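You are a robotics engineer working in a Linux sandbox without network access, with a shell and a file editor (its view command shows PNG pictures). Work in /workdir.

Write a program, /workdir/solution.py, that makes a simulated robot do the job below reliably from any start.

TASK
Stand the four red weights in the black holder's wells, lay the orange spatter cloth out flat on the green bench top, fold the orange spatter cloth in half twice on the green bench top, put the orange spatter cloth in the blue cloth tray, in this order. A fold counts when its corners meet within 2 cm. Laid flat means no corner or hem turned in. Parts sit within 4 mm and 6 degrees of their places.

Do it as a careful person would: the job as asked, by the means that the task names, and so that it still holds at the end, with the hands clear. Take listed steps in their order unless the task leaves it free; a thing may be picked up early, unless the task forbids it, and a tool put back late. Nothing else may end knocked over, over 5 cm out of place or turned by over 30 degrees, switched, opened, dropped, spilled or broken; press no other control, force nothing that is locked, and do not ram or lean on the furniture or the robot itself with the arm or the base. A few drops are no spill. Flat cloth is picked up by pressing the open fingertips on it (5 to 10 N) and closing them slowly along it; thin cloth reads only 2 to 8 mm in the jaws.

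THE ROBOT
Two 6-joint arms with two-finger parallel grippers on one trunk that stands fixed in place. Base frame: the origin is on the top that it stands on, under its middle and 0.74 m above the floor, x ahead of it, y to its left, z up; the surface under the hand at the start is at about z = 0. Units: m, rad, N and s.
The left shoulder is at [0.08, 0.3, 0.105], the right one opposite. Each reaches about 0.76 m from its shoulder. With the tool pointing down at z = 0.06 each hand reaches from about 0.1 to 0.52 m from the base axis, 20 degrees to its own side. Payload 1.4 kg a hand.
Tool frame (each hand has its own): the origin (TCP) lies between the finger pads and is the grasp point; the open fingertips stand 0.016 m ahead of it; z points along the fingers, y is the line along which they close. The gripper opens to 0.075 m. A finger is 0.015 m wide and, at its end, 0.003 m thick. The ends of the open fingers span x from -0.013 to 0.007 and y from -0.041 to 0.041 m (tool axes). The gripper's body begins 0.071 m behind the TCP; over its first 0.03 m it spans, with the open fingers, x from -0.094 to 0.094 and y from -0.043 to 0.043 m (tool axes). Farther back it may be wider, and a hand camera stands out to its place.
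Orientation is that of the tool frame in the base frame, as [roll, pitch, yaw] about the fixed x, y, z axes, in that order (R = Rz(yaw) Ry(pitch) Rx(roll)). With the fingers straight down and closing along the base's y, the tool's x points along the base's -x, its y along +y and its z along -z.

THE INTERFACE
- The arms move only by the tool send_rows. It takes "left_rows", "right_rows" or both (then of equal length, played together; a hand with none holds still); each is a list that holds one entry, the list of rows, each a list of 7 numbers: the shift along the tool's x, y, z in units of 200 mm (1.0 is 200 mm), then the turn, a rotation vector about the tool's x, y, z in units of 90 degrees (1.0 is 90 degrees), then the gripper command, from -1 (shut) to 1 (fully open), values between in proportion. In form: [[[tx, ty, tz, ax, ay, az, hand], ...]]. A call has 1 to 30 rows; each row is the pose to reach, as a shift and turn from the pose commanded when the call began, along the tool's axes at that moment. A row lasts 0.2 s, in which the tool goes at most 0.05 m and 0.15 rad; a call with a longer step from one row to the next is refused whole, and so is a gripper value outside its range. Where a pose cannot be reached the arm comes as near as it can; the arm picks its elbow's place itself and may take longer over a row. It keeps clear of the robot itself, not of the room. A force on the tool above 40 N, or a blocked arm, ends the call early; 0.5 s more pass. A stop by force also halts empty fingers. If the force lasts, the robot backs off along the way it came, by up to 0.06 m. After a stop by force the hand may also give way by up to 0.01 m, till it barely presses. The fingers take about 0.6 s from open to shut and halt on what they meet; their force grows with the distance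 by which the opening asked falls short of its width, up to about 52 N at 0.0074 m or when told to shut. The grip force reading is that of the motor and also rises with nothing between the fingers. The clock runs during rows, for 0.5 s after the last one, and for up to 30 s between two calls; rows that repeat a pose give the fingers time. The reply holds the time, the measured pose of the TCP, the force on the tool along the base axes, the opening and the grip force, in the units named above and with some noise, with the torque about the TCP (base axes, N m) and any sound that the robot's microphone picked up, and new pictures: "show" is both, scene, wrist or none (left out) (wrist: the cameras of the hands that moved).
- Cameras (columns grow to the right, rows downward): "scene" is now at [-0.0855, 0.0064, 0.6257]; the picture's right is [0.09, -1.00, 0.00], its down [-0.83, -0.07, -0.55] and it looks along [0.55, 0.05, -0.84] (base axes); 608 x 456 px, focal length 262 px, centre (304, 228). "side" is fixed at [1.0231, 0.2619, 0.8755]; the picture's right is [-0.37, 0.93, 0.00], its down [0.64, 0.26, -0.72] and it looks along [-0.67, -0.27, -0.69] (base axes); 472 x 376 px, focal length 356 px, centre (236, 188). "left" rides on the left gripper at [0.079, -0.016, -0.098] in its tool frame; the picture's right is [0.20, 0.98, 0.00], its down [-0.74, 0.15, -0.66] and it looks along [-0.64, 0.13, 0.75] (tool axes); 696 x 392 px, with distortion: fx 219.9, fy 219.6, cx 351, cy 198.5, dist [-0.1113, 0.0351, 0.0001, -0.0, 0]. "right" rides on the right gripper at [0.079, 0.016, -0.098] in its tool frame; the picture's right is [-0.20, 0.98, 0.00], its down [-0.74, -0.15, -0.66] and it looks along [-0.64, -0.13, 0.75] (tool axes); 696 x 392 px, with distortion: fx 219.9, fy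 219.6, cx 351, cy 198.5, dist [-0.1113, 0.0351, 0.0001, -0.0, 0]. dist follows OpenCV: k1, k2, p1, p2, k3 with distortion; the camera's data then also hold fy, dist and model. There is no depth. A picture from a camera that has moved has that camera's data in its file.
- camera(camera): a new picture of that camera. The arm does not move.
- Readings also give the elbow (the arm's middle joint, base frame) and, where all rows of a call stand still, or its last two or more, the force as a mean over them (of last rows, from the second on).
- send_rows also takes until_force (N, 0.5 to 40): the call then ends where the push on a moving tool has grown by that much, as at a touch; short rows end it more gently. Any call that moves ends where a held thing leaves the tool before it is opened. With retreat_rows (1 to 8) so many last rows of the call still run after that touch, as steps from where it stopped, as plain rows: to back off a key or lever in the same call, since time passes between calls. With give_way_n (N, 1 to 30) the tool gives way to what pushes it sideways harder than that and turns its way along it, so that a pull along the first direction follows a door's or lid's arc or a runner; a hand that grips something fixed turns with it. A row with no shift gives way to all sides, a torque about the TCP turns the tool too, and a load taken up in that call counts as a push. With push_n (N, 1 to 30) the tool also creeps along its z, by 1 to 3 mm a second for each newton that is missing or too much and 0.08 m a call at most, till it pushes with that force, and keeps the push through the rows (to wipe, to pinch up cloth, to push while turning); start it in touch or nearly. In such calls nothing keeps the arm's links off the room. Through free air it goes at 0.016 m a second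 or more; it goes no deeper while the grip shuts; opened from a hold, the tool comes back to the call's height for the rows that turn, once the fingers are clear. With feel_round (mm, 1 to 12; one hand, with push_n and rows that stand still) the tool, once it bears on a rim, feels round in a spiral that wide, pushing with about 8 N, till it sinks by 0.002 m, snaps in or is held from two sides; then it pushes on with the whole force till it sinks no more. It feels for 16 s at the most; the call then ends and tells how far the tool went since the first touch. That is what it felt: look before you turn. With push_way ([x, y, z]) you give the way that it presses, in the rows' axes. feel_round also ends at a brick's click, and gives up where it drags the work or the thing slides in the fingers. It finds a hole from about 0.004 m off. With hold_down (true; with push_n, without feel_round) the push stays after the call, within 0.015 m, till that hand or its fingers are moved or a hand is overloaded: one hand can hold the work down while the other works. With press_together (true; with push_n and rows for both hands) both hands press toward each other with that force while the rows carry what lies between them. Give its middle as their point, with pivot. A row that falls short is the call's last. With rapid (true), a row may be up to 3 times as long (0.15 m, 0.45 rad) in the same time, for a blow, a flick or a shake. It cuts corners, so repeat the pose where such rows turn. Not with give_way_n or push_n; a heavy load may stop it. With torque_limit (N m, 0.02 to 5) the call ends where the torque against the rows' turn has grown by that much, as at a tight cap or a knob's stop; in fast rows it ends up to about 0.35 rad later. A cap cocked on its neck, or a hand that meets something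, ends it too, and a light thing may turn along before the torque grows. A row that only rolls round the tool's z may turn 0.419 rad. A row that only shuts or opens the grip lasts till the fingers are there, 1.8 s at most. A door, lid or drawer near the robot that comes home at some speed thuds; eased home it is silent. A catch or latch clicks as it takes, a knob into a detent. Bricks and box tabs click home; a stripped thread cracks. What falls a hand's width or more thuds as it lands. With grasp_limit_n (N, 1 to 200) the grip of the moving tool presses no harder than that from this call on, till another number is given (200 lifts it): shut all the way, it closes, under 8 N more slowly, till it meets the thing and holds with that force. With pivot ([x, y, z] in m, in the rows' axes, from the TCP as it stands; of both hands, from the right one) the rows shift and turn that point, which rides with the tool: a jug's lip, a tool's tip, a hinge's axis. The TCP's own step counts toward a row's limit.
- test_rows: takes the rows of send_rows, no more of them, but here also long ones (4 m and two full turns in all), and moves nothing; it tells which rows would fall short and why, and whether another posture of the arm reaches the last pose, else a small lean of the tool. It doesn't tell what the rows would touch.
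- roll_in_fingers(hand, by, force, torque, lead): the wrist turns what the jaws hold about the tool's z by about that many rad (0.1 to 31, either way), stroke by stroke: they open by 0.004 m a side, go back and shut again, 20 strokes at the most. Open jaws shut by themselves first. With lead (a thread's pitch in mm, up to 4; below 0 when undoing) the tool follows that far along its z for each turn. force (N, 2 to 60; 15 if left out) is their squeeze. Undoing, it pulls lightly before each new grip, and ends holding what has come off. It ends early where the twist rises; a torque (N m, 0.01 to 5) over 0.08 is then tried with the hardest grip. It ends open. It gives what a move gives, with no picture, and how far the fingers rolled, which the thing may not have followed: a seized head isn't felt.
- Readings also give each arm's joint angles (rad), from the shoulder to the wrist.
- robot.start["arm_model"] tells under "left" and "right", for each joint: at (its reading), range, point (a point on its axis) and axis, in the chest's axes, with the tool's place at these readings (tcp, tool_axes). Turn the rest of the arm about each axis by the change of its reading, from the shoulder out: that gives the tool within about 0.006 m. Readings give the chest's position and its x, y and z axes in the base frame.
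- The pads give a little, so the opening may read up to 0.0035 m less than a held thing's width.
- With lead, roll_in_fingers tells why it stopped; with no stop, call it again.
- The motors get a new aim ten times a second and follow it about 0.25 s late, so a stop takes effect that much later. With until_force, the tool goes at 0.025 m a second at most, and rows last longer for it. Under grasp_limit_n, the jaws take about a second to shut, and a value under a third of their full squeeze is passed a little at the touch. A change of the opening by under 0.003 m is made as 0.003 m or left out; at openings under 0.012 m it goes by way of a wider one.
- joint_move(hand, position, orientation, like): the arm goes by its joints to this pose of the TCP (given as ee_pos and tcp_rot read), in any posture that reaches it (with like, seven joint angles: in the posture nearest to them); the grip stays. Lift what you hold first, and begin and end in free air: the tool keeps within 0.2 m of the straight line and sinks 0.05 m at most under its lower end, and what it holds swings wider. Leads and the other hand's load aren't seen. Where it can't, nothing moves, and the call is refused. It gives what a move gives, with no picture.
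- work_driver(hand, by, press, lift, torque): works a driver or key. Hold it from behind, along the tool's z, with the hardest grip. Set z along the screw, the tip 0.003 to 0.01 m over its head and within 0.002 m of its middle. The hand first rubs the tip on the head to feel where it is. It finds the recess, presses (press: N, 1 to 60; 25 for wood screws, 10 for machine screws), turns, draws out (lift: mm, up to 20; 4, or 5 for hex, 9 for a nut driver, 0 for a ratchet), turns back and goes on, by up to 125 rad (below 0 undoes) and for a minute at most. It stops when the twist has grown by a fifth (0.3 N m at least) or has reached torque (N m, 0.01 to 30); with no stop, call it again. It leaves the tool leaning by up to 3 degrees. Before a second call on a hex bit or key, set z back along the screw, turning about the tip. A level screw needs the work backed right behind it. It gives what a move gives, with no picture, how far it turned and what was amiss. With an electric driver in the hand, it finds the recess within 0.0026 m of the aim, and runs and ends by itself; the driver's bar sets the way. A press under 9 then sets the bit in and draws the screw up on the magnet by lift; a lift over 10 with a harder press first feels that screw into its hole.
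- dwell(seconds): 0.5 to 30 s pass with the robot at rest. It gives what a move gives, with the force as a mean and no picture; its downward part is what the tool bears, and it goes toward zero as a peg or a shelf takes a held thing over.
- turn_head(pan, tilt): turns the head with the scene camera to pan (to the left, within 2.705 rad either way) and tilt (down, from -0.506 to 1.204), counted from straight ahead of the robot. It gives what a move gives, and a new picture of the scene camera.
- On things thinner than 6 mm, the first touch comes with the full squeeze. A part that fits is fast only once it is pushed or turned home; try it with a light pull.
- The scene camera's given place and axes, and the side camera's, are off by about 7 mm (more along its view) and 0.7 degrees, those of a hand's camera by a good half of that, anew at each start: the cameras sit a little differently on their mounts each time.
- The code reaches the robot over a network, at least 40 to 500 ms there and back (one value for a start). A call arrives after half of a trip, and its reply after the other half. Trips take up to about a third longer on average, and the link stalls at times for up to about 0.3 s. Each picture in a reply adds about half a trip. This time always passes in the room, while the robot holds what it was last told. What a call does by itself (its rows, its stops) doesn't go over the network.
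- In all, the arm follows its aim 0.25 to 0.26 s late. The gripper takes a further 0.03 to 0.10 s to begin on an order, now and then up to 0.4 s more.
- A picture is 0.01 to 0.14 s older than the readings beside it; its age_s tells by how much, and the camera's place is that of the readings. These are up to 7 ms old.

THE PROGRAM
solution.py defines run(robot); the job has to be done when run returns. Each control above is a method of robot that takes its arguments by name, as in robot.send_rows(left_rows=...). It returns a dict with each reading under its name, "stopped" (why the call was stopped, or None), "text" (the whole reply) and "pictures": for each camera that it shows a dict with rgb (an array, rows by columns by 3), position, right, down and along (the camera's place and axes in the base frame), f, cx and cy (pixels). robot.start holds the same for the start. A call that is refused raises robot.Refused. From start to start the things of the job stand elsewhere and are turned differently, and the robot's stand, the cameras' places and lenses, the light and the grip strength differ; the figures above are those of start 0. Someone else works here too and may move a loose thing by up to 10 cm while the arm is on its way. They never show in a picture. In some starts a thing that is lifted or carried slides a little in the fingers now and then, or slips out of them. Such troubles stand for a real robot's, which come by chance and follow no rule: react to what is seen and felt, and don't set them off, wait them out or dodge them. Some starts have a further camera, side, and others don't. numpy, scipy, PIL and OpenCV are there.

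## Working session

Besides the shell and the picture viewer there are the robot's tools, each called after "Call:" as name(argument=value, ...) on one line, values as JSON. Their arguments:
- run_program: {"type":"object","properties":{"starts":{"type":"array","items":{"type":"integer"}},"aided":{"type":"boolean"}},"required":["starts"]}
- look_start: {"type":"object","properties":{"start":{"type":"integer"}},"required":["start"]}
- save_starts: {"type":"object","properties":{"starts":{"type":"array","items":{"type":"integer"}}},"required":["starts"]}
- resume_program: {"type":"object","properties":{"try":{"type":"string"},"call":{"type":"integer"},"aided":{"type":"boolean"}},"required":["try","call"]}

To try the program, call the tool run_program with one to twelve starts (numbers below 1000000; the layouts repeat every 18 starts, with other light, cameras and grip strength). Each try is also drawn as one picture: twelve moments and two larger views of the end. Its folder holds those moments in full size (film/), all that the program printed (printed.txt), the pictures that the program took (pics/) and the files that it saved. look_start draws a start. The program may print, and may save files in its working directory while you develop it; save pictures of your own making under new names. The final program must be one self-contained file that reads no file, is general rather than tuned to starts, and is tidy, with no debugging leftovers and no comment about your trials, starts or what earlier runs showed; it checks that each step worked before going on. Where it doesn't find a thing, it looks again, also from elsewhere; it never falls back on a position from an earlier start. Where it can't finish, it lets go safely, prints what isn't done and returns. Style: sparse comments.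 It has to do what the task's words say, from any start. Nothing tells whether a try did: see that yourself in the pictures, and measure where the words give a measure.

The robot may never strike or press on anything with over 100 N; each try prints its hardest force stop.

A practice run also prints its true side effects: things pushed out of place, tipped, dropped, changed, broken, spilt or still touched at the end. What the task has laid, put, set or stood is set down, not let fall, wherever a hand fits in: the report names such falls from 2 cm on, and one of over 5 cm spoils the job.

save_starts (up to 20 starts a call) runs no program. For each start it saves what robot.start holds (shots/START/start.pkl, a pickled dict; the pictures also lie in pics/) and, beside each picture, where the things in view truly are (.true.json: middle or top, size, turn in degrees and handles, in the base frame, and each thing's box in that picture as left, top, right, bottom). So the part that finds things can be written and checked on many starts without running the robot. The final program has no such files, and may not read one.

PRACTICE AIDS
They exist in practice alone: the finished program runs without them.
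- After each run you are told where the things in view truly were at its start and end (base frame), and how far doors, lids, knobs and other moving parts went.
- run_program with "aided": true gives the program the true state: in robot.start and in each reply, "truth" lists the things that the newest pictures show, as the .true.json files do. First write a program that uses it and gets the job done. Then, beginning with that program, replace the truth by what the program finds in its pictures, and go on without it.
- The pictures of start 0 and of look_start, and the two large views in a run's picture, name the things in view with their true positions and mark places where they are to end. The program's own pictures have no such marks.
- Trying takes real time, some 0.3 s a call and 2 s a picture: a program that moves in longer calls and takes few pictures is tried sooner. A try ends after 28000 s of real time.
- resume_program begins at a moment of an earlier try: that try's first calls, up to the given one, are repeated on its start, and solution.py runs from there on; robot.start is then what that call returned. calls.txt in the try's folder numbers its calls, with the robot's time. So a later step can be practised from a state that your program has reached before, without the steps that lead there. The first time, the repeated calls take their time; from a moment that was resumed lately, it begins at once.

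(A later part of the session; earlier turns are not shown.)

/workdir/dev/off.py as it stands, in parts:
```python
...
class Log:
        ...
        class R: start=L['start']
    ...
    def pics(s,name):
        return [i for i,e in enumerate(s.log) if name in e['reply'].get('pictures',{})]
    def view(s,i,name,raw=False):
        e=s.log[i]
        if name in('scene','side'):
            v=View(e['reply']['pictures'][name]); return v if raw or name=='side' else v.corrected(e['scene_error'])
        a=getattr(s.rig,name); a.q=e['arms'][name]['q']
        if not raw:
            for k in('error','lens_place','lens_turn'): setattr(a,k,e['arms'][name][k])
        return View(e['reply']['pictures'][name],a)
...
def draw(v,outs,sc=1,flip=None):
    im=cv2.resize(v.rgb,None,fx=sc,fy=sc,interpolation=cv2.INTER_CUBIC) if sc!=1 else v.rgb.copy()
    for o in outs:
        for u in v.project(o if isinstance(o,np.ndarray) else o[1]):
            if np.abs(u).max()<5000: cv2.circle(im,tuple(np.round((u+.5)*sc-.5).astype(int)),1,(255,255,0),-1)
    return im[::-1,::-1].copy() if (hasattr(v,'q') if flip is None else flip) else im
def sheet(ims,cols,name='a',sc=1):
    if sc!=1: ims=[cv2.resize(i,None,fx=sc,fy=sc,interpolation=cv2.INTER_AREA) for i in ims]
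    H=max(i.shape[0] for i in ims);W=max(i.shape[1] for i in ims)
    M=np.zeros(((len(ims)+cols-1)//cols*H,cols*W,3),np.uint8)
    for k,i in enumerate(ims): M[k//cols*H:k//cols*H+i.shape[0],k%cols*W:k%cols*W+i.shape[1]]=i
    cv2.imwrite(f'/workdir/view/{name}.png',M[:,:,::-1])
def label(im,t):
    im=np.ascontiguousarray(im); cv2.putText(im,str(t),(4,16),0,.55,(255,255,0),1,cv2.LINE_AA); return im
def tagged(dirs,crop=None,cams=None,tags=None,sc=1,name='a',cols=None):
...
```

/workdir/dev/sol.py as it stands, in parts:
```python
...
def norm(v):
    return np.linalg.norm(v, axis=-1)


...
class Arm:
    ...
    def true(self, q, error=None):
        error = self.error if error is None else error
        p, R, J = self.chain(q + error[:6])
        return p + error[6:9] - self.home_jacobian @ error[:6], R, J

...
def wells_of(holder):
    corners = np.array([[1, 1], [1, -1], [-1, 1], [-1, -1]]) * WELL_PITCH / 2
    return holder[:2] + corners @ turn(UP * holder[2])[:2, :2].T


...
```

View /workdir/view/a.png

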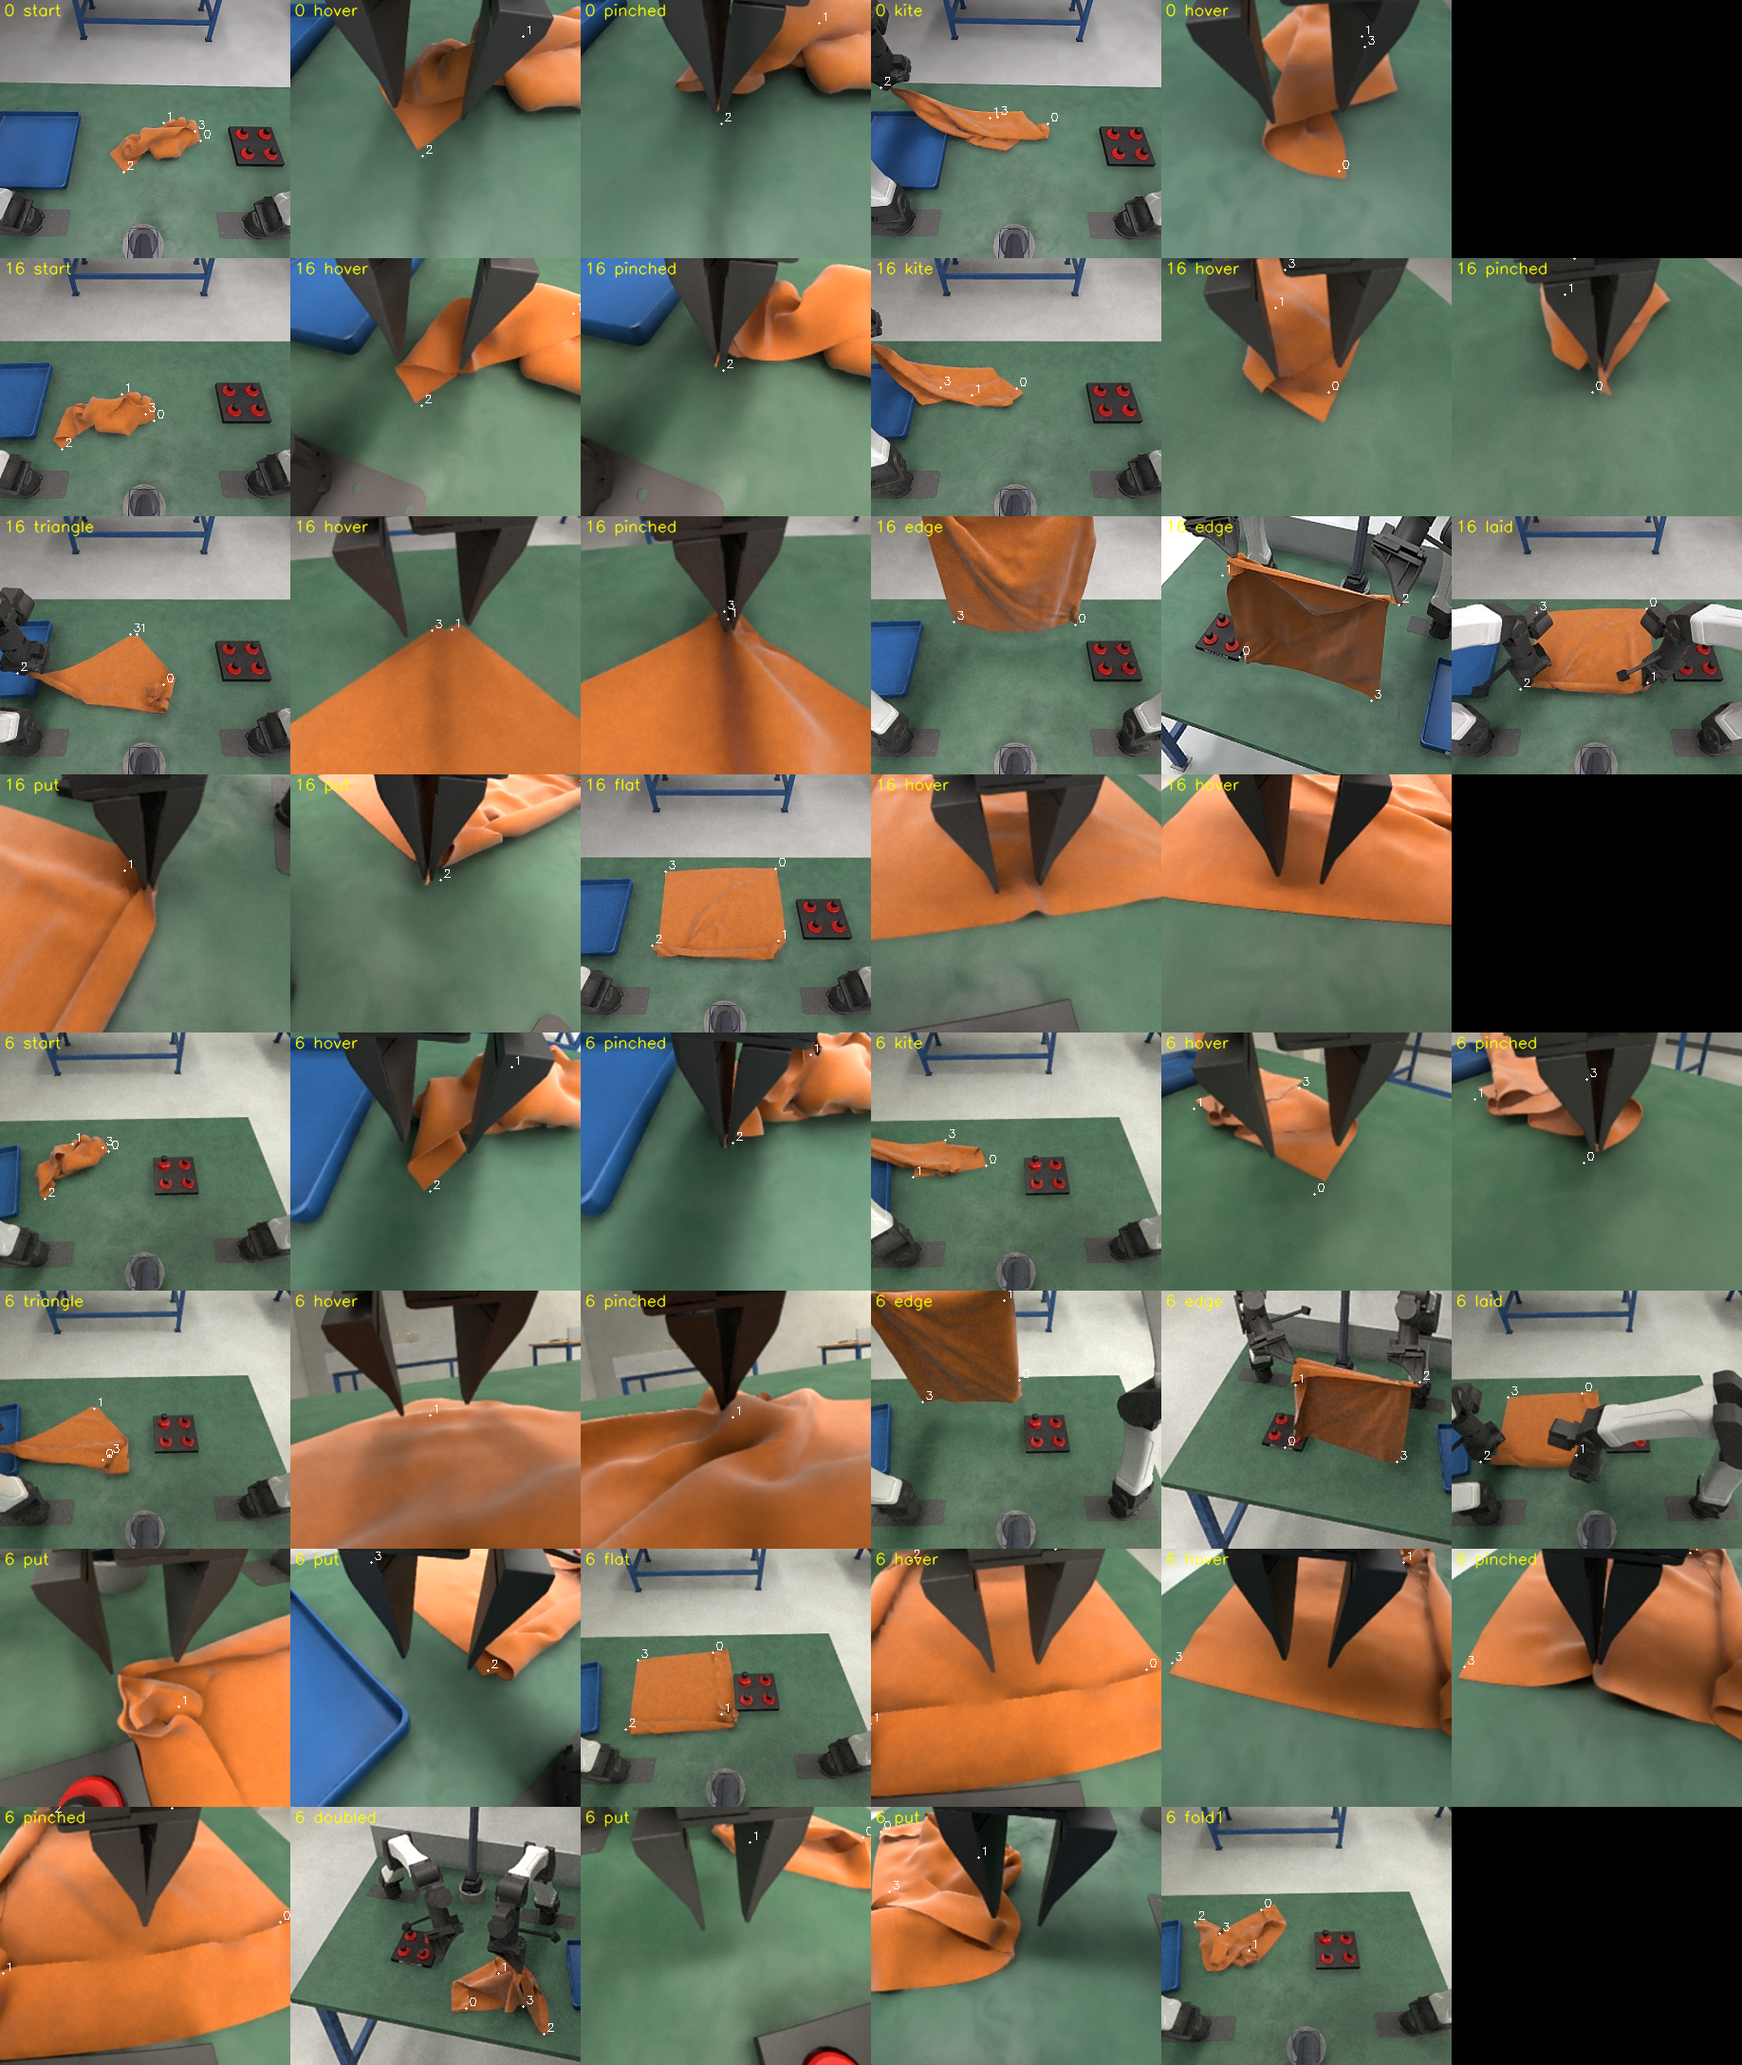

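```bash
cd /workdir; python3 - <<'E'
import json,glob
for s in (0,6,11,16,3):
    f=sorted(glob.glob(f'shots/{s}/pics/*scene.true.json'))[0]
    for t in json.load(open(f)):
        if 'spatter' in t['name'] : print(s,t)
E
sed -n 1,22p runs/010_start16/dbg.txt | cut -c1-200; cat runs/010_start6/printed.txt | head -20; ls runs/010_start6
```

```text
[83 209] SNAP start [[0.245, -0.031, 0.001], [0.344, 0.072, 0.002], [0.155, 0.233, 0.001], [0.251, -0.006, 0.033]] 0.19 w 0.0749 0.0451
[84 209] stance left [0.1799 0.2356] 0.017341495413026885 1
[87 226] pinched left 0.0021
[92 239] SNAP kite [[0.369, -0.004, 0.001], [0.338, 0.139, 0.002], [0.398, 0.463, 0.156], [0.371, 0.25, 0.001]] 0.31 w 0.0021 0.0451
[93 239] stance right [0.3492 0.0027] 0.02523097947226637 1
[97 258] pinched right 0.0032
[100 262] span 0.44999999999999996 0.44471408521992367 [ 3.1 -2.   3.5] [3.2 2.7 4. ] 0.0018 0.0032
[101 263] span 0.48 0.47512754081490105 [ 2.3 -0.8  3.7] [2.4 3.1 4.1] 0.0018 0.0032
[102 264] span 0.51 0.5066992298774043 [ 2.7 -1.7  2.7] [1.8 2.7 4. ] 0.0018 0.0032
[103 266] span 0.54 0.534936011773261 [ 2.6 -1.5  1.8] [3.6 2.5 4.2] 0.0018 0.0032
[104 267] span 0.5700000000000001 0.5627322673138896 [ 2.6 -2.1  3.1] [1.9 3.8 3.7] 0.0018 0.0032
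[111 285] SNAP triangle [[0.214, -0.058, 0.025], [0.419, 0.024, 0.001], [0.219, 0.341, 0.082], [0.419, 0.046, 0.001]] 0.39 w 0.0021 0.0602
[112 285] stance right [0.3942 0.0428] 0.08149032006415434 -1
[115 303] pinched right 0.0024
[118 309] span 0.36 0.3536106345539296 [ 2.  -2.9  4.7] [2.7 3.1 4.8] 0.0018 0.0024
[119 310] span 0.39 0.3733332844727306 [ 1.5 -4.4  5.9] [0.8 3.8 1. ] 0.0018 0.0024
[120 311] span 0.42000000000000004 0.38078501061325737 [ 0.6 -6.7  2.5] [2.3 7.4 4.7] 0.0018 0.0024
[122 311] SNAP edge [[0.404, -0.191, 0.073], [0.425, -0.153, 0.402], [0.41, 0.219, 0.431], [0.413, 0.193, 0.073]] 0.12 w 0.0018 0.0024
[127 323] SNAP laid [[0.543, -0.192, 0.001], [0.231, -0.157, 0.005], [0.199, 0.215, 0.027], [0.524, 0.22, 0.002]] 0.78 w 0.0018 0.0024
[127 323] put stance left 0.004054821732452108
[127 323] put stance right inf
[130 329] SNAP flat [[0.536, -0.192, 0.001], [0.224, -0.158, 0.017], [0.214, 0.215, 0.004], [0.519, 0.22, 0.002]] 0.83 w 0.0451 0.0451
calls.txt
dbg.txt
film
film.png
log.pkl
pics
printed.txt
solution.pyTraceback (most recent call last):
  File "<stdin>", line 5, in <module>
TypeError: string indices must be integers, not 'str'
```

```bash
cd /workdir/dev; python3 -c "
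from off import *
tagged(['../runs/010_start16','../runs/010_start6'],cols=3,sc=1.7,tags=['edge','flat'])
"
```

```text
(no output)
```

View /workdir/view/a.png

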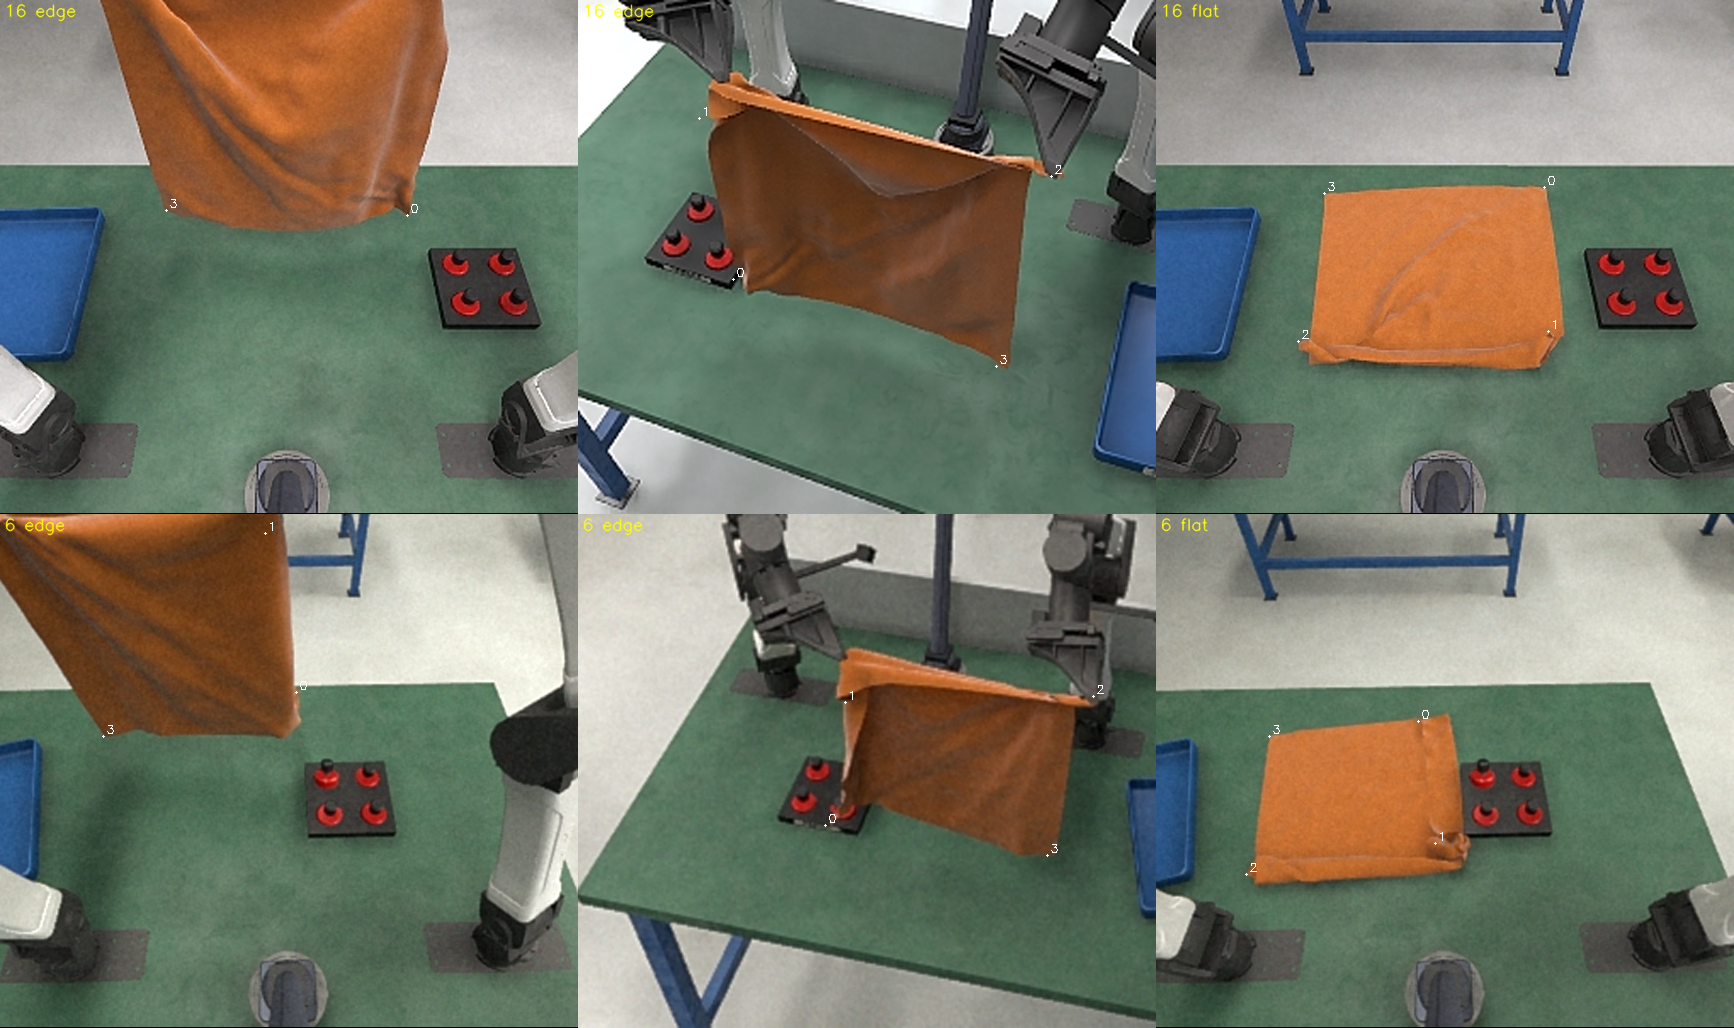

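```bash
cd /workdir; python3 - <<'E'
import json,glob
for s in (0,6,11,16,3):
    f=sorted(glob.glob(f'shots/{s}/pics/*scene.true.json'))[0]
    J=json.load(open(f))
    if s==0: print(J.keys(), [v for v in J.values() if isinstance(v,str)])
    for t in [v for v in J.values() if isinstance(v,list)][0]:
        if 'spatter' in t['name'] : print(s,t)
E
```

```text
dict_keys(['time_s', 'things']) []
0 {'name': 'orange spatter cloth', 'centre': [0.322, -0.056, 0.022], 'corners': [[0.209, 0.06, 0.001], [0.328, -0.189, 0.001], [0.399, -0.179, 0.007], [0.275, 0.112, 0.007]], 'top_z': 0.075, 'own_corners': [[0.328, -0.189, 0.001], [0.403, -0.066, 0.002], [0.209, 0.06, 0.001], [0.334, -0.161, 0.05]], 'lies_open': 0.19, 'box': [276, 204, 384, 264]}
6 {'name': 'orange spatter cloth', 'centre': [0.38, 0.248, 0.023], 'corners': [[0.233, 0.319, 0.001], [0.424, 0.125, 0.001], [0.485, 0.161, 0.007], [0.313, 0.364, 0.016]], 'top_z': 0.085, 'own_corners': [[0.424, 0.125, 0.001], [0.463, 0.265, 0.001], [0.233, 0.319, 0.001], [0.421, 0.141, 0.027]], 'lies_open': 0.16, 'box': [161, 191, 247, 270]}
11 {'name': 'orange spatter cloth', 'centre': [0.299, -0.006, 0.021], 'corners': [[0.154, 0.066, 0.001], [0.337, -0.127, 0.001], [0.403, -0.1, 0.009], [0.288, 0.115, 0.017]], 'top_z': 0.073, 'own_corners': [[0.337, -0.127, 0.001], [0.397, 0.0, 0.003], [0.154, 0.066, 0.001], [0.306, -0.109, 0.003]], 'lies_open': 0.2, 'box': [246, 192, 346, 289]}
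16 {'name': 'orange spatter cloth', 'centre': [0.265, 0.1, 0.022], 'corners': [[0.155, 0.233, 0.001], [0.245, -0.031, 0.001], [0.316, -0.028, 0.003], [0.258, 0.241, 0.017]], 'top_z': 0.071, 'own_corners': [[0.245, -0.031, 0.001], [0.344, 0.072, 0.002], [0.155, 0.233, 0.001], [0.251, -0.006, 0.033]], 'lies_open': 0.19, 'box': [165, 216, 285, 299]}
3 {'name': 'orange spatter cloth', 'centre': [0.331, -0.029, 0.023], 'corners': [[0.227, 0.111, 0.001], [0.314, -0.159, 0.001], [0.385, -0.155, 0.004], [0.329, 0.121, 0.016]], 'top_z': 0.09, 'own_corners': [[0.314, -0.159, 0.001], [0.412, -0.056, 0.002], [0.227, 0.111, 0.001], [0.318, -0.126, 0.032]], 'lies_open': 0.19, 'box': [242, 201, 371, 269]}
```

```bash
cd /workdir/dev; head -5 ../runs/010_start11/calls.txt | cut -c1-200; tail -2 ../runs/010_start11/calls.txt| cut -c1-200; python3 - <<'E'
from off import *
for d in ('../runs/010_start11','../runs/010_start6'):
    L=Log(d); last=None
    for i,e in enumerate(L.log[:170 if '11' in d else 61]):
        r=e['reply']; T=[(np.round(t.get('centre',t.get('middle')),3).tolist(),t.get('tilt')) for t in r.get('truth',[]) if 'weight' in t['name']]
        if 'scene' in r.get('pictures',{}) and T!=last: print(e['n'],round(r['t']),T); last=T
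    print(pickle.load(open(d+'/log.pkl','rb'))['holder'], wells_of(pickle.load(open(d+'/log.pkl','rb'))['holder']))
E
```

```text
1 0.9 s joint_move
2 2.0 s joint_move
3 6.3 s send_rows
4 7.4 s turn_head
5 12.9 s send_rows
162 320.9 s send_rows
163 323.8 s send_rows
4 7 [([0.453, -0.339, 0.023], 0), ([0.444, -0.246, 0.023], 0), ([0.274, -0.233, 0.023], 0), ([0.4, -0.439, 0.023], 0)]Traceback (most recent call last):
  File "<stdin>", line 6, in <module>
KeyError: 't'
```

```bash
cd /workdir/dev; python3 - <<'E'
from off import *
for d in ('../runs/010_start11','../runs/010_start6'):
    L=Log(d); last=None
    for i,e in enumerate(L.log[:170 if '11' in d else 61]):
        r=e['reply']; T=[(np.round(t.get('centre',t.get('middle')),3).tolist(),t.get('tilt')) for t in r.get('truth',[]) if 'weight' in t['name']]
        if 'scene' in r.get('pictures',{}) and T!=last: print(e['n'],T); last=T
    h=pickle.load(open(d+'/log.pkl','rb'))['holder'];print(h, wells_of(h).tolist())
    if '11' in d:
        ims=[label(draw(L.view(i,'right'),[])[90:,180:520],L.log[i]['n']) for i in L.pics('right')[5:29]]
    else: ims+=[label(draw(L.view(i,'right'),[])[90:,180:520],L.log[i]['n']) for i in L.pics('right') if 35<i<60]
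sheet(ims,6,sc=.85)
E
```

```text
4 [([0.453, -0.339, 0.023], 0), ([0.444, -0.246, 0.023], 0), ([0.274, -0.233, 0.023], 0), ([0.4, -0.439, 0.023], 0)]
21 [([0.453, -0.339, 0.023], 0), ([0.444, -0.246, 0.023], 0), ([0.223, -0.396, 0.028], 0), ([0.4, -0.439, 0.023], 0)]
52 [([0.453, -0.339, 0.023], 0), ([0.444, -0.246, 0.023], 0), ([0.223, -0.396, 0.028], 0), ([0.246, -0.323, 0.028], 81)]
59 [([0.453, -0.339, 0.023], 0), ([0.444, -0.246, 0.023], 0), ([0.223, -0.396, 0.028], 0), ([0.246, -0.327, 0.028], 81)]
66 [([0.453, -0.339, 0.023], 0), ([0.444, -0.246, 0.023], 0), ([0.223, -0.396, 0.028], 0), ([0.246, -0.325, 0.028], 80)]
73 [([0.453, -0.339, 0.023], 0), ([0.444, -0.246, 0.023], 0), ([0.223, -0.396, 0.028], 0), ([0.245, -0.319, 0.028], 81)]
80 [([0.453, -0.339, 0.023], 0), ([0.444, -0.246, 0.023], 0), ([0.223, -0.396, 0.028], 0), ([0.246, -0.319, 0.028], 80)]
87 [([0.453, -0.339, 0.023], 0), ([0.444, -0.246, 0.023], 0), ([0.223, -0.396, 0.028], 0), ([0.245, -0.319, 0.028], 81)]
94 [([0.453, -0.339, 0.023], 0), ([0.444, -0.246, 0.023], 0), ([0.223, -0.396, 0.028], 0), ([0.243, -0.329, 0.028], 80)]
101 [([0.453, -0.339, 0.023], 0), ([0.444, -0.246, 0.023], 0), ([0.223, -0.396, 0.028], 0), ([0.24, -0.328, 0.028], 81)]
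108 [([0.453, -0.339, 0.023], 0), ([0.444, -0.246, 0.023], 0), ([0.223, -0.396, 0.028], 0), ([0.231, -0.322, 0.027], 83)]
115 [([0.453, -0.339, 0.023], 0), ([0.444, -0.246, 0.023], 0), ([0.223, -0.396, 0.028], 0), ([0.232, -0.321, 0.027], 82)]
122 [([0.453, -0.339, 0.023], 0), ([0.444, -0.246, 0.023], 0), ([0.223, -0.396, 0.028], 0), ([0.231, -0.32, 0.027], 82)]
129 [([0.453, -0.339, 0.023], 0), ([0.444, -0.246, 0.023], 0), ([0.223, -0.396, 0.028], 0), ([0.227, -0.326, 0.027], 83)]
136 [([0.453, -0.339, 0.023], 0), ([0.444, -0.246, 0.023], 0), ([0.223, -0.396, 0.028], 0), ([0.227, -0.327, 0.027], 84)]
143 [([0.453, -0.339, 0.023], 0), ([0.444, -0.246, 0.023], 0), ([0.223, -0.396, 0.028], 0), ([0.232, -0.326, 0.027], 82)]
151 [([0.453, -0.339, 0.023], 0), ([0.444, -0.246, 0.023], 0), ([0.223, -0.396, 0.028], 0), ([0.23, -0.332, 0.027], 83)]
[ 0.2595 -0.3614  0.0024] [[0.29591876027723124, -0.3248053241701433], [0.2960931759563096, -0.39780511580800276], [0.2229189686393718, -0.3249797398492216], [0.2230933843184501, -0.3979795314870811]]
4 [([0.449, -0.206, 0.023], 0), ([0.51, -0.119, 0.023], 0), ([0.441, -0.109, 0.023], 0), ([0.529, -0.019, 0.023], 0)]
23 [([0.449, -0.206, 0.023], 0), ([0.51, -0.119, 0.023], 0), ([0.272, -0.148, 0.028], 0), ([0.529, -0.019, 0.023], 0)]
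33 [([0.272, -0.074, 0.028], 0), ([0.51, -0.119, 0.023], 0), ([0.272, -0.148, 0.028], 0), ([0.529, -0.019, 0.023], 0)]
49 [([0.272, -0.074, 0.028], 0), ([0.346, -0.146, 0.028], 0), ([0.272, -0.148, 0.028], 0), ([0.529, -0.019, 0.023], 0)]
59 [([0.272, -0.074, 0.028], 0), ([0.346, -0.146, 0.028], 0), ([0.272, -0.148, 0.028], 0), ([0.349, -0.074, 0.033], 23)]
[ 0.3093 -0.1105 -0.0003] [[0.34576011716009913, -0.07401455995183887], [0.3457406317622222, -0.14701455735128585], [0.2727601197606521, -0.07399507455396195], [0.2727406343627752, -0.14699507195340894]]
```

View /workdir/view/a.png

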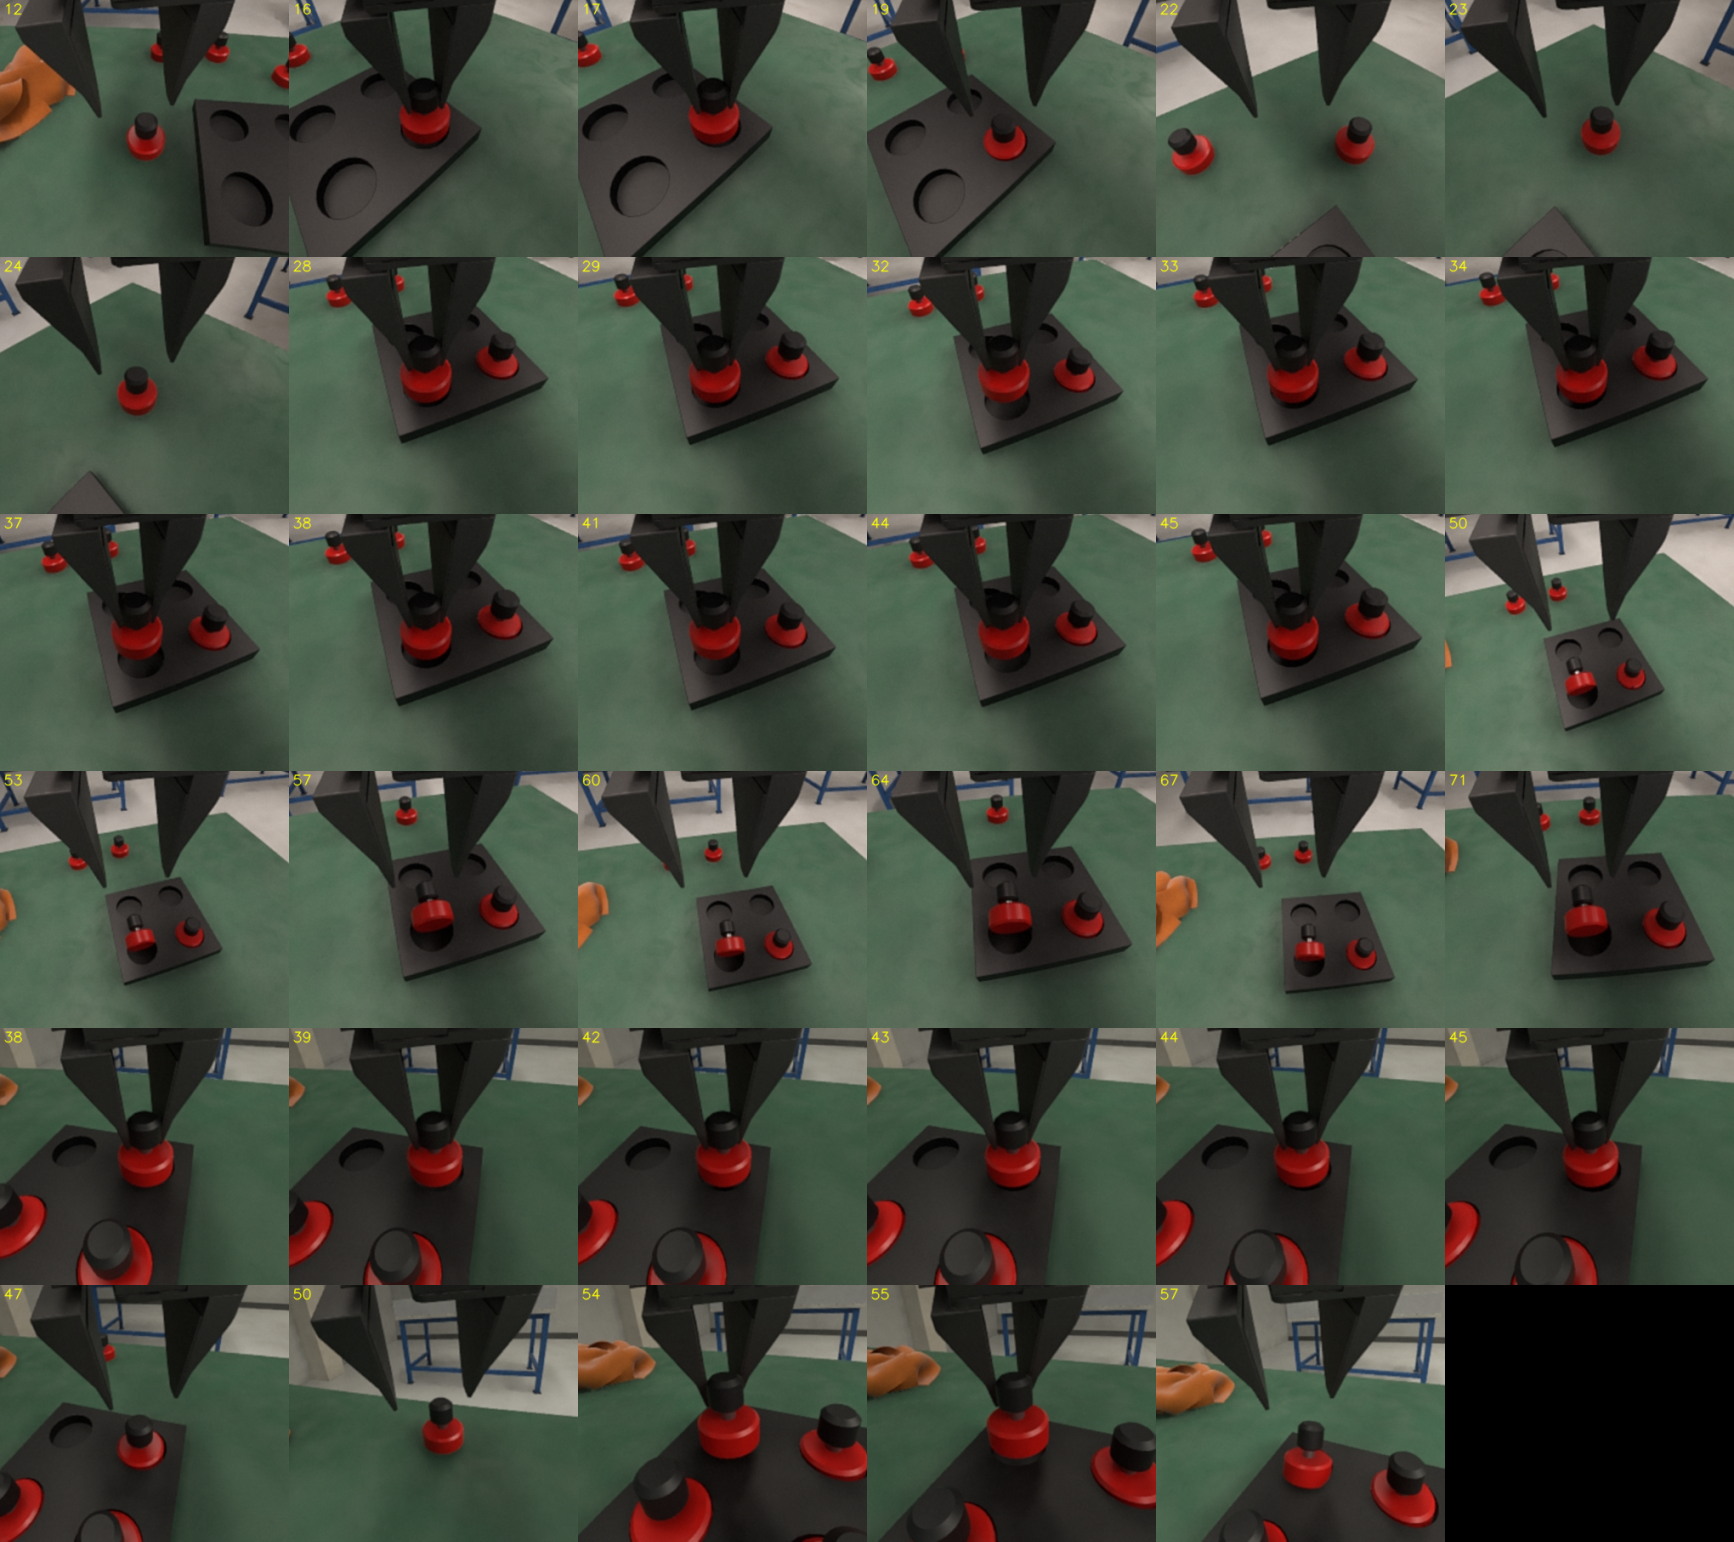

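```bash
cd /workdir/dev; python3 - <<'E'
from off import *
for d,rg in (('../runs/010_start11',range(22,51)),('../runs/010_start6',range(48,59))):
    L=Log(d)
    for i in rg:
        e=L.log[i]; r=e['reply']; a=L.rig.right; a.error=e['arms']['right']['error']; p,R=a.true(e['arms']['right']['q'])[:2]; g=a.true(e['arms']['right']['goal_q'])[0]
        T=[(np.round(t.get('centre',t.get('middle')),3).tolist(),t.get('tilt')) for t in r.get('truth',[]) if 'weight' in t['name']]
        T=sorted(T,key=lambda t:norm(np.array(t[0])-p))[:1]
        print(e['n'],e['name'],np.round(p,3),np.round(g,3),'lean',round(np.degrees(np.arccos(-R[2,2]))),r.get('right_width'),r.get('right_contact_force'),T if r.get('pictures') else '',r.get('stopped') or '')
print([t for t in L.log[56]['reply']['truth'] if 'weight' in t['name']])
E
```

```text
23 send_rows [ 0.357 -0.49   0.094] [ 0.359 -0.489  0.098] lean 4 0.0521 [3.5, -2.4, 1.3] [([0.354, -0.509, 0.023], 0)] 
24 send_rows [ 0.346 -0.507  0.094] [ 0.346 -0.507  0.098] lean 4 0.0521 [2.9, -2.3, -0.3] [([0.354, -0.509, 0.023], 0)] 
25 send_rows [ 0.354 -0.514  0.044] [ 0.353 -0.515  0.043] lean 4 0.0521 [0.6, 0.9, 2.0]  
26 send_rows [ 0.354 -0.514  0.043] [ 0.353 -0.515  0.043] lean 4 0.0211 [0.8, 1.2, 3.9]  
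27 send_rows [ 0.221 -0.325  0.102] [ 0.223 -0.325  0.105] lean 3 0.0211 [2.6, -1.8, -0.6]  
28 send_rows [ 0.223 -0.324  0.067] [ 0.223 -0.325  0.066] lean 4 0.0211 [0.2, 1.2, 0.6] [([0.22, -0.321, 0.05], 0)] 
29 send_rows [ 0.225 -0.325  0.064] [ 0.224 -0.326  0.064] lean 4 0.0211 [0.0, 0.7, 0.5] [([0.222, -0.322, 0.048], 1)] 
30 send_rows [ 0.225 -0.325  0.064] [ 0.225 -0.326  0.045] lean 4 0.0211 [0.3, 1.2, -0.3]  
31 send_rows [ 0.224 -0.324  0.063] [ 0.225 -0.326  0.045] lean 4 0.0211 [2.1, -2.1, -1.6]  
32 send_rows [ 0.227 -0.324  0.081] [ 0.225 -0.326  0.062] lean 4 0.0211 [-0.3, 0.4, -0.1] [([0.224, -0.322, 0.065], 1)] 
33 send_rows [ 0.225 -0.325  0.065] [ 0.223 -0.328  0.04 ] lean 4 0.0211 [-0.3, 1.9, 0.2] [([0.222, -0.322, 0.049], 1)] 
34 send_rows [ 0.227 -0.327  0.061] [ 0.226 -0.329  0.033] lean 4 0.0211 [0.3, 2.1, 1.1] [([0.224, -0.324, 0.045], 1)] 
35 send_rows [ 0.227 -0.327  0.061] [ 0.226 -0.328  0.011] lean 4 0.0211 [0.5, 1.2, -0.1]  
36 send_rows [ 0.228 -0.326  0.06 ] [ 0.226 -0.328  0.011] lean 4 0.0211 [2.7, -1.4, -2.0]  
37 send_rows [ 0.23  -0.325  0.078] [ 0.227 -0.328  0.028] lean 5 0.0211 [0.2, 0.8, 0.2] [([0.226, -0.322, 0.062], 1)] 
38 send_rows [ 0.228 -0.327  0.062] [ 0.225 -0.33   0.006] lean 5 0.0211 [-0.4, 1.5, -0.1] [([0.225, -0.324, 0.046], 1)] 
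39 send_rows [ 0.228 -0.327  0.062] [ 0.225 -0.33  -0.019] lean 5 0.0211 [-0.1, 1.7, 1.6]  
40 send_rows [ 0.228 -0.326  0.06 ] [ 0.225 -0.33  -0.019] lean 4 0.0211 [2.6, -0.5, -0.9]  
41 send_rows [ 0.228 -0.325  0.077] [ 0.225 -0.33  -0.002] lean 4 0.0211 [0.2, 1.5, -0.2] [([0.224, -0.322, 0.061], 1)] 
42 send_rows [ 0.229 -0.326  0.061] [ 0.226 -0.33  -0.042] lean 5 0.0211 [-0.1, 1.5, 0.6]  
43 send_rows [ 0.231 -0.325  0.06 ] [ 0.226 -0.33  -0.042] lean 5 0.0211 [2.5, -0.8, -1.7]  
44 send_rows [ 0.227 -0.324  0.076] [ 0.227 -0.331 -0.025] lean 4 0.0211 [2.4, 1.4, 0.1] [([0.223, -0.321, 0.06], 0)] 
45 send_rows [ 0.229 -0.328  0.059] [ 0.229 -0.335 -0.048] lean 5 0.0211 [0.9, 1.0, 0.1] [([0.226, -0.325, 0.043], 1)] 
46 send_rows [ 0.229 -0.328  0.059] [ 0.23  -0.335 -0.07 ] lean 5 0.0211 [-0.7, 1.4, -0.5]  
47 send_rows [ 0.23  -0.329  0.059] [ 0.23  -0.335 -0.07 ] lean 5 0.0211 [3.5, -0.9, -0.8]  
48 send_rows [ 0.229 -0.328  0.195] [ 0.296 -0.227  0.092] lean 5 0.0211 [-2.5, -0.7, -4.7]  
49 send_rows [ 0.212 -0.326  0.125] [ 0.296 -0.227  0.03 ] lean 1 0.0211 [1.7, 0.4, -0.1]  
50 send_rows [ 0.22  -0.326  0.187] [ 0.294 -0.228  0.075] lean 5 0.0446 [-2.0, 1.0, -2.7] [([0.246, -0.323, 0.028], 81)] 
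51 send_rows [ 0.22  -0.326  0.193] [ 0.094 -0.578  0.14 ] lean 5 0.0446 [-2.9, 0.0, -3.3]  
49 camera [ 0.091 -0.575  0.139] [ 0.094 -0.578  0.14 ] lean 11 None None [([0.272, -0.148, 0.028], 0)] 
50 send_rows [ 0.502 -0.03   0.088] [ 0.504 -0.033  0.092] lean 28 0.0522 [5.3, 3.0, 2.4] [([0.529, -0.019, 0.023], 0)] 
51 send_rows [ 0.541 -0.021  0.042] [ 0.542 -0.021  0.043] lean 28 0.0522 [-7.5, -4.7, -1.0]  
52 send_rows [ 0.545 -0.019  0.045] [ 0.542 -0.021  0.043] lean 29 0.0184 [-1.9, -0.8, 1.8]  
53 send_rows [ 0.346 -0.075  0.07 ] [ 0.349 -0.071  0.076] lean 27 0.0184 [3.4, 1.0, -0.4]  
54 send_rows [ 0.344 -0.073  0.062] [ 0.349 -0.071  0.068] lean 27 0.0184 [0.9, 0.5, 0.8] [([0.327, -0.081, 0.05], 2)] 
55 send_rows [ 0.356 -0.07   0.068] [ 0.36  -0.068  0.073] lean 27 0.0183 [0.0, 0.4, 0.3] [([0.339, -0.078, 0.055], 2)] 
56 send_rows [ 0.356 -0.07   0.054] [ 0.361 -0.068  0.054] lean 27 0.0183 [0.4, -0.2, 6.7]  
57 send_rows [ 0.349 -0.076  0.098] [ 0.35  -0.077  0.096] lean 29 0.0451 [-1.3, -0.2, -1.8] [([0.349, -0.074, 0.033], 23)] 
58 send_rows [ 0.092 -0.576  0.138] [ 0.094 -0.578  0.14 ] lean 11 0.0451 [0.6, 4.6, -2.3]  
59 camera [ 0.092 -0.576  0.138] [ 0.094 -0.578  0.14 ] lean 11 None None [([0.272, -0.148, 0.028], 0)] 
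[{'name': 'red cloth weight', 'centre': [0.272, -0.074, 0.028], 'size': [0.04, 0.04, 0.046], 'yaw': -38.0, 'tilt': 0, 'foot_top_z': [0.005, 0.051]}, {'name': 'red cloth weight', 'centre': [0.346, -0.146, 0.028], 'size': [0.04, 0.04, 0.046], 'yaw': 14.0, 'tilt': 0, 'foot_top_z': [0.005, 0.051]}, {'name': 'red cloth weight', 'centre': [0.272, -0.148, 0.028], 'size': [0.04, 0.04, 0.046], 'yaw': 40.0, 'tilt': 0, 'foot_top_z': [0.005, 0.051]}, {'name': 'red cloth weight', 'centre': [0.349, -0.074, 0.033], 'size': [0.04, 0.04, 0.046], 'yaw': -161.0, 'tilt': 23, 'foot_top_z': [0.002, 0.064]}]
```

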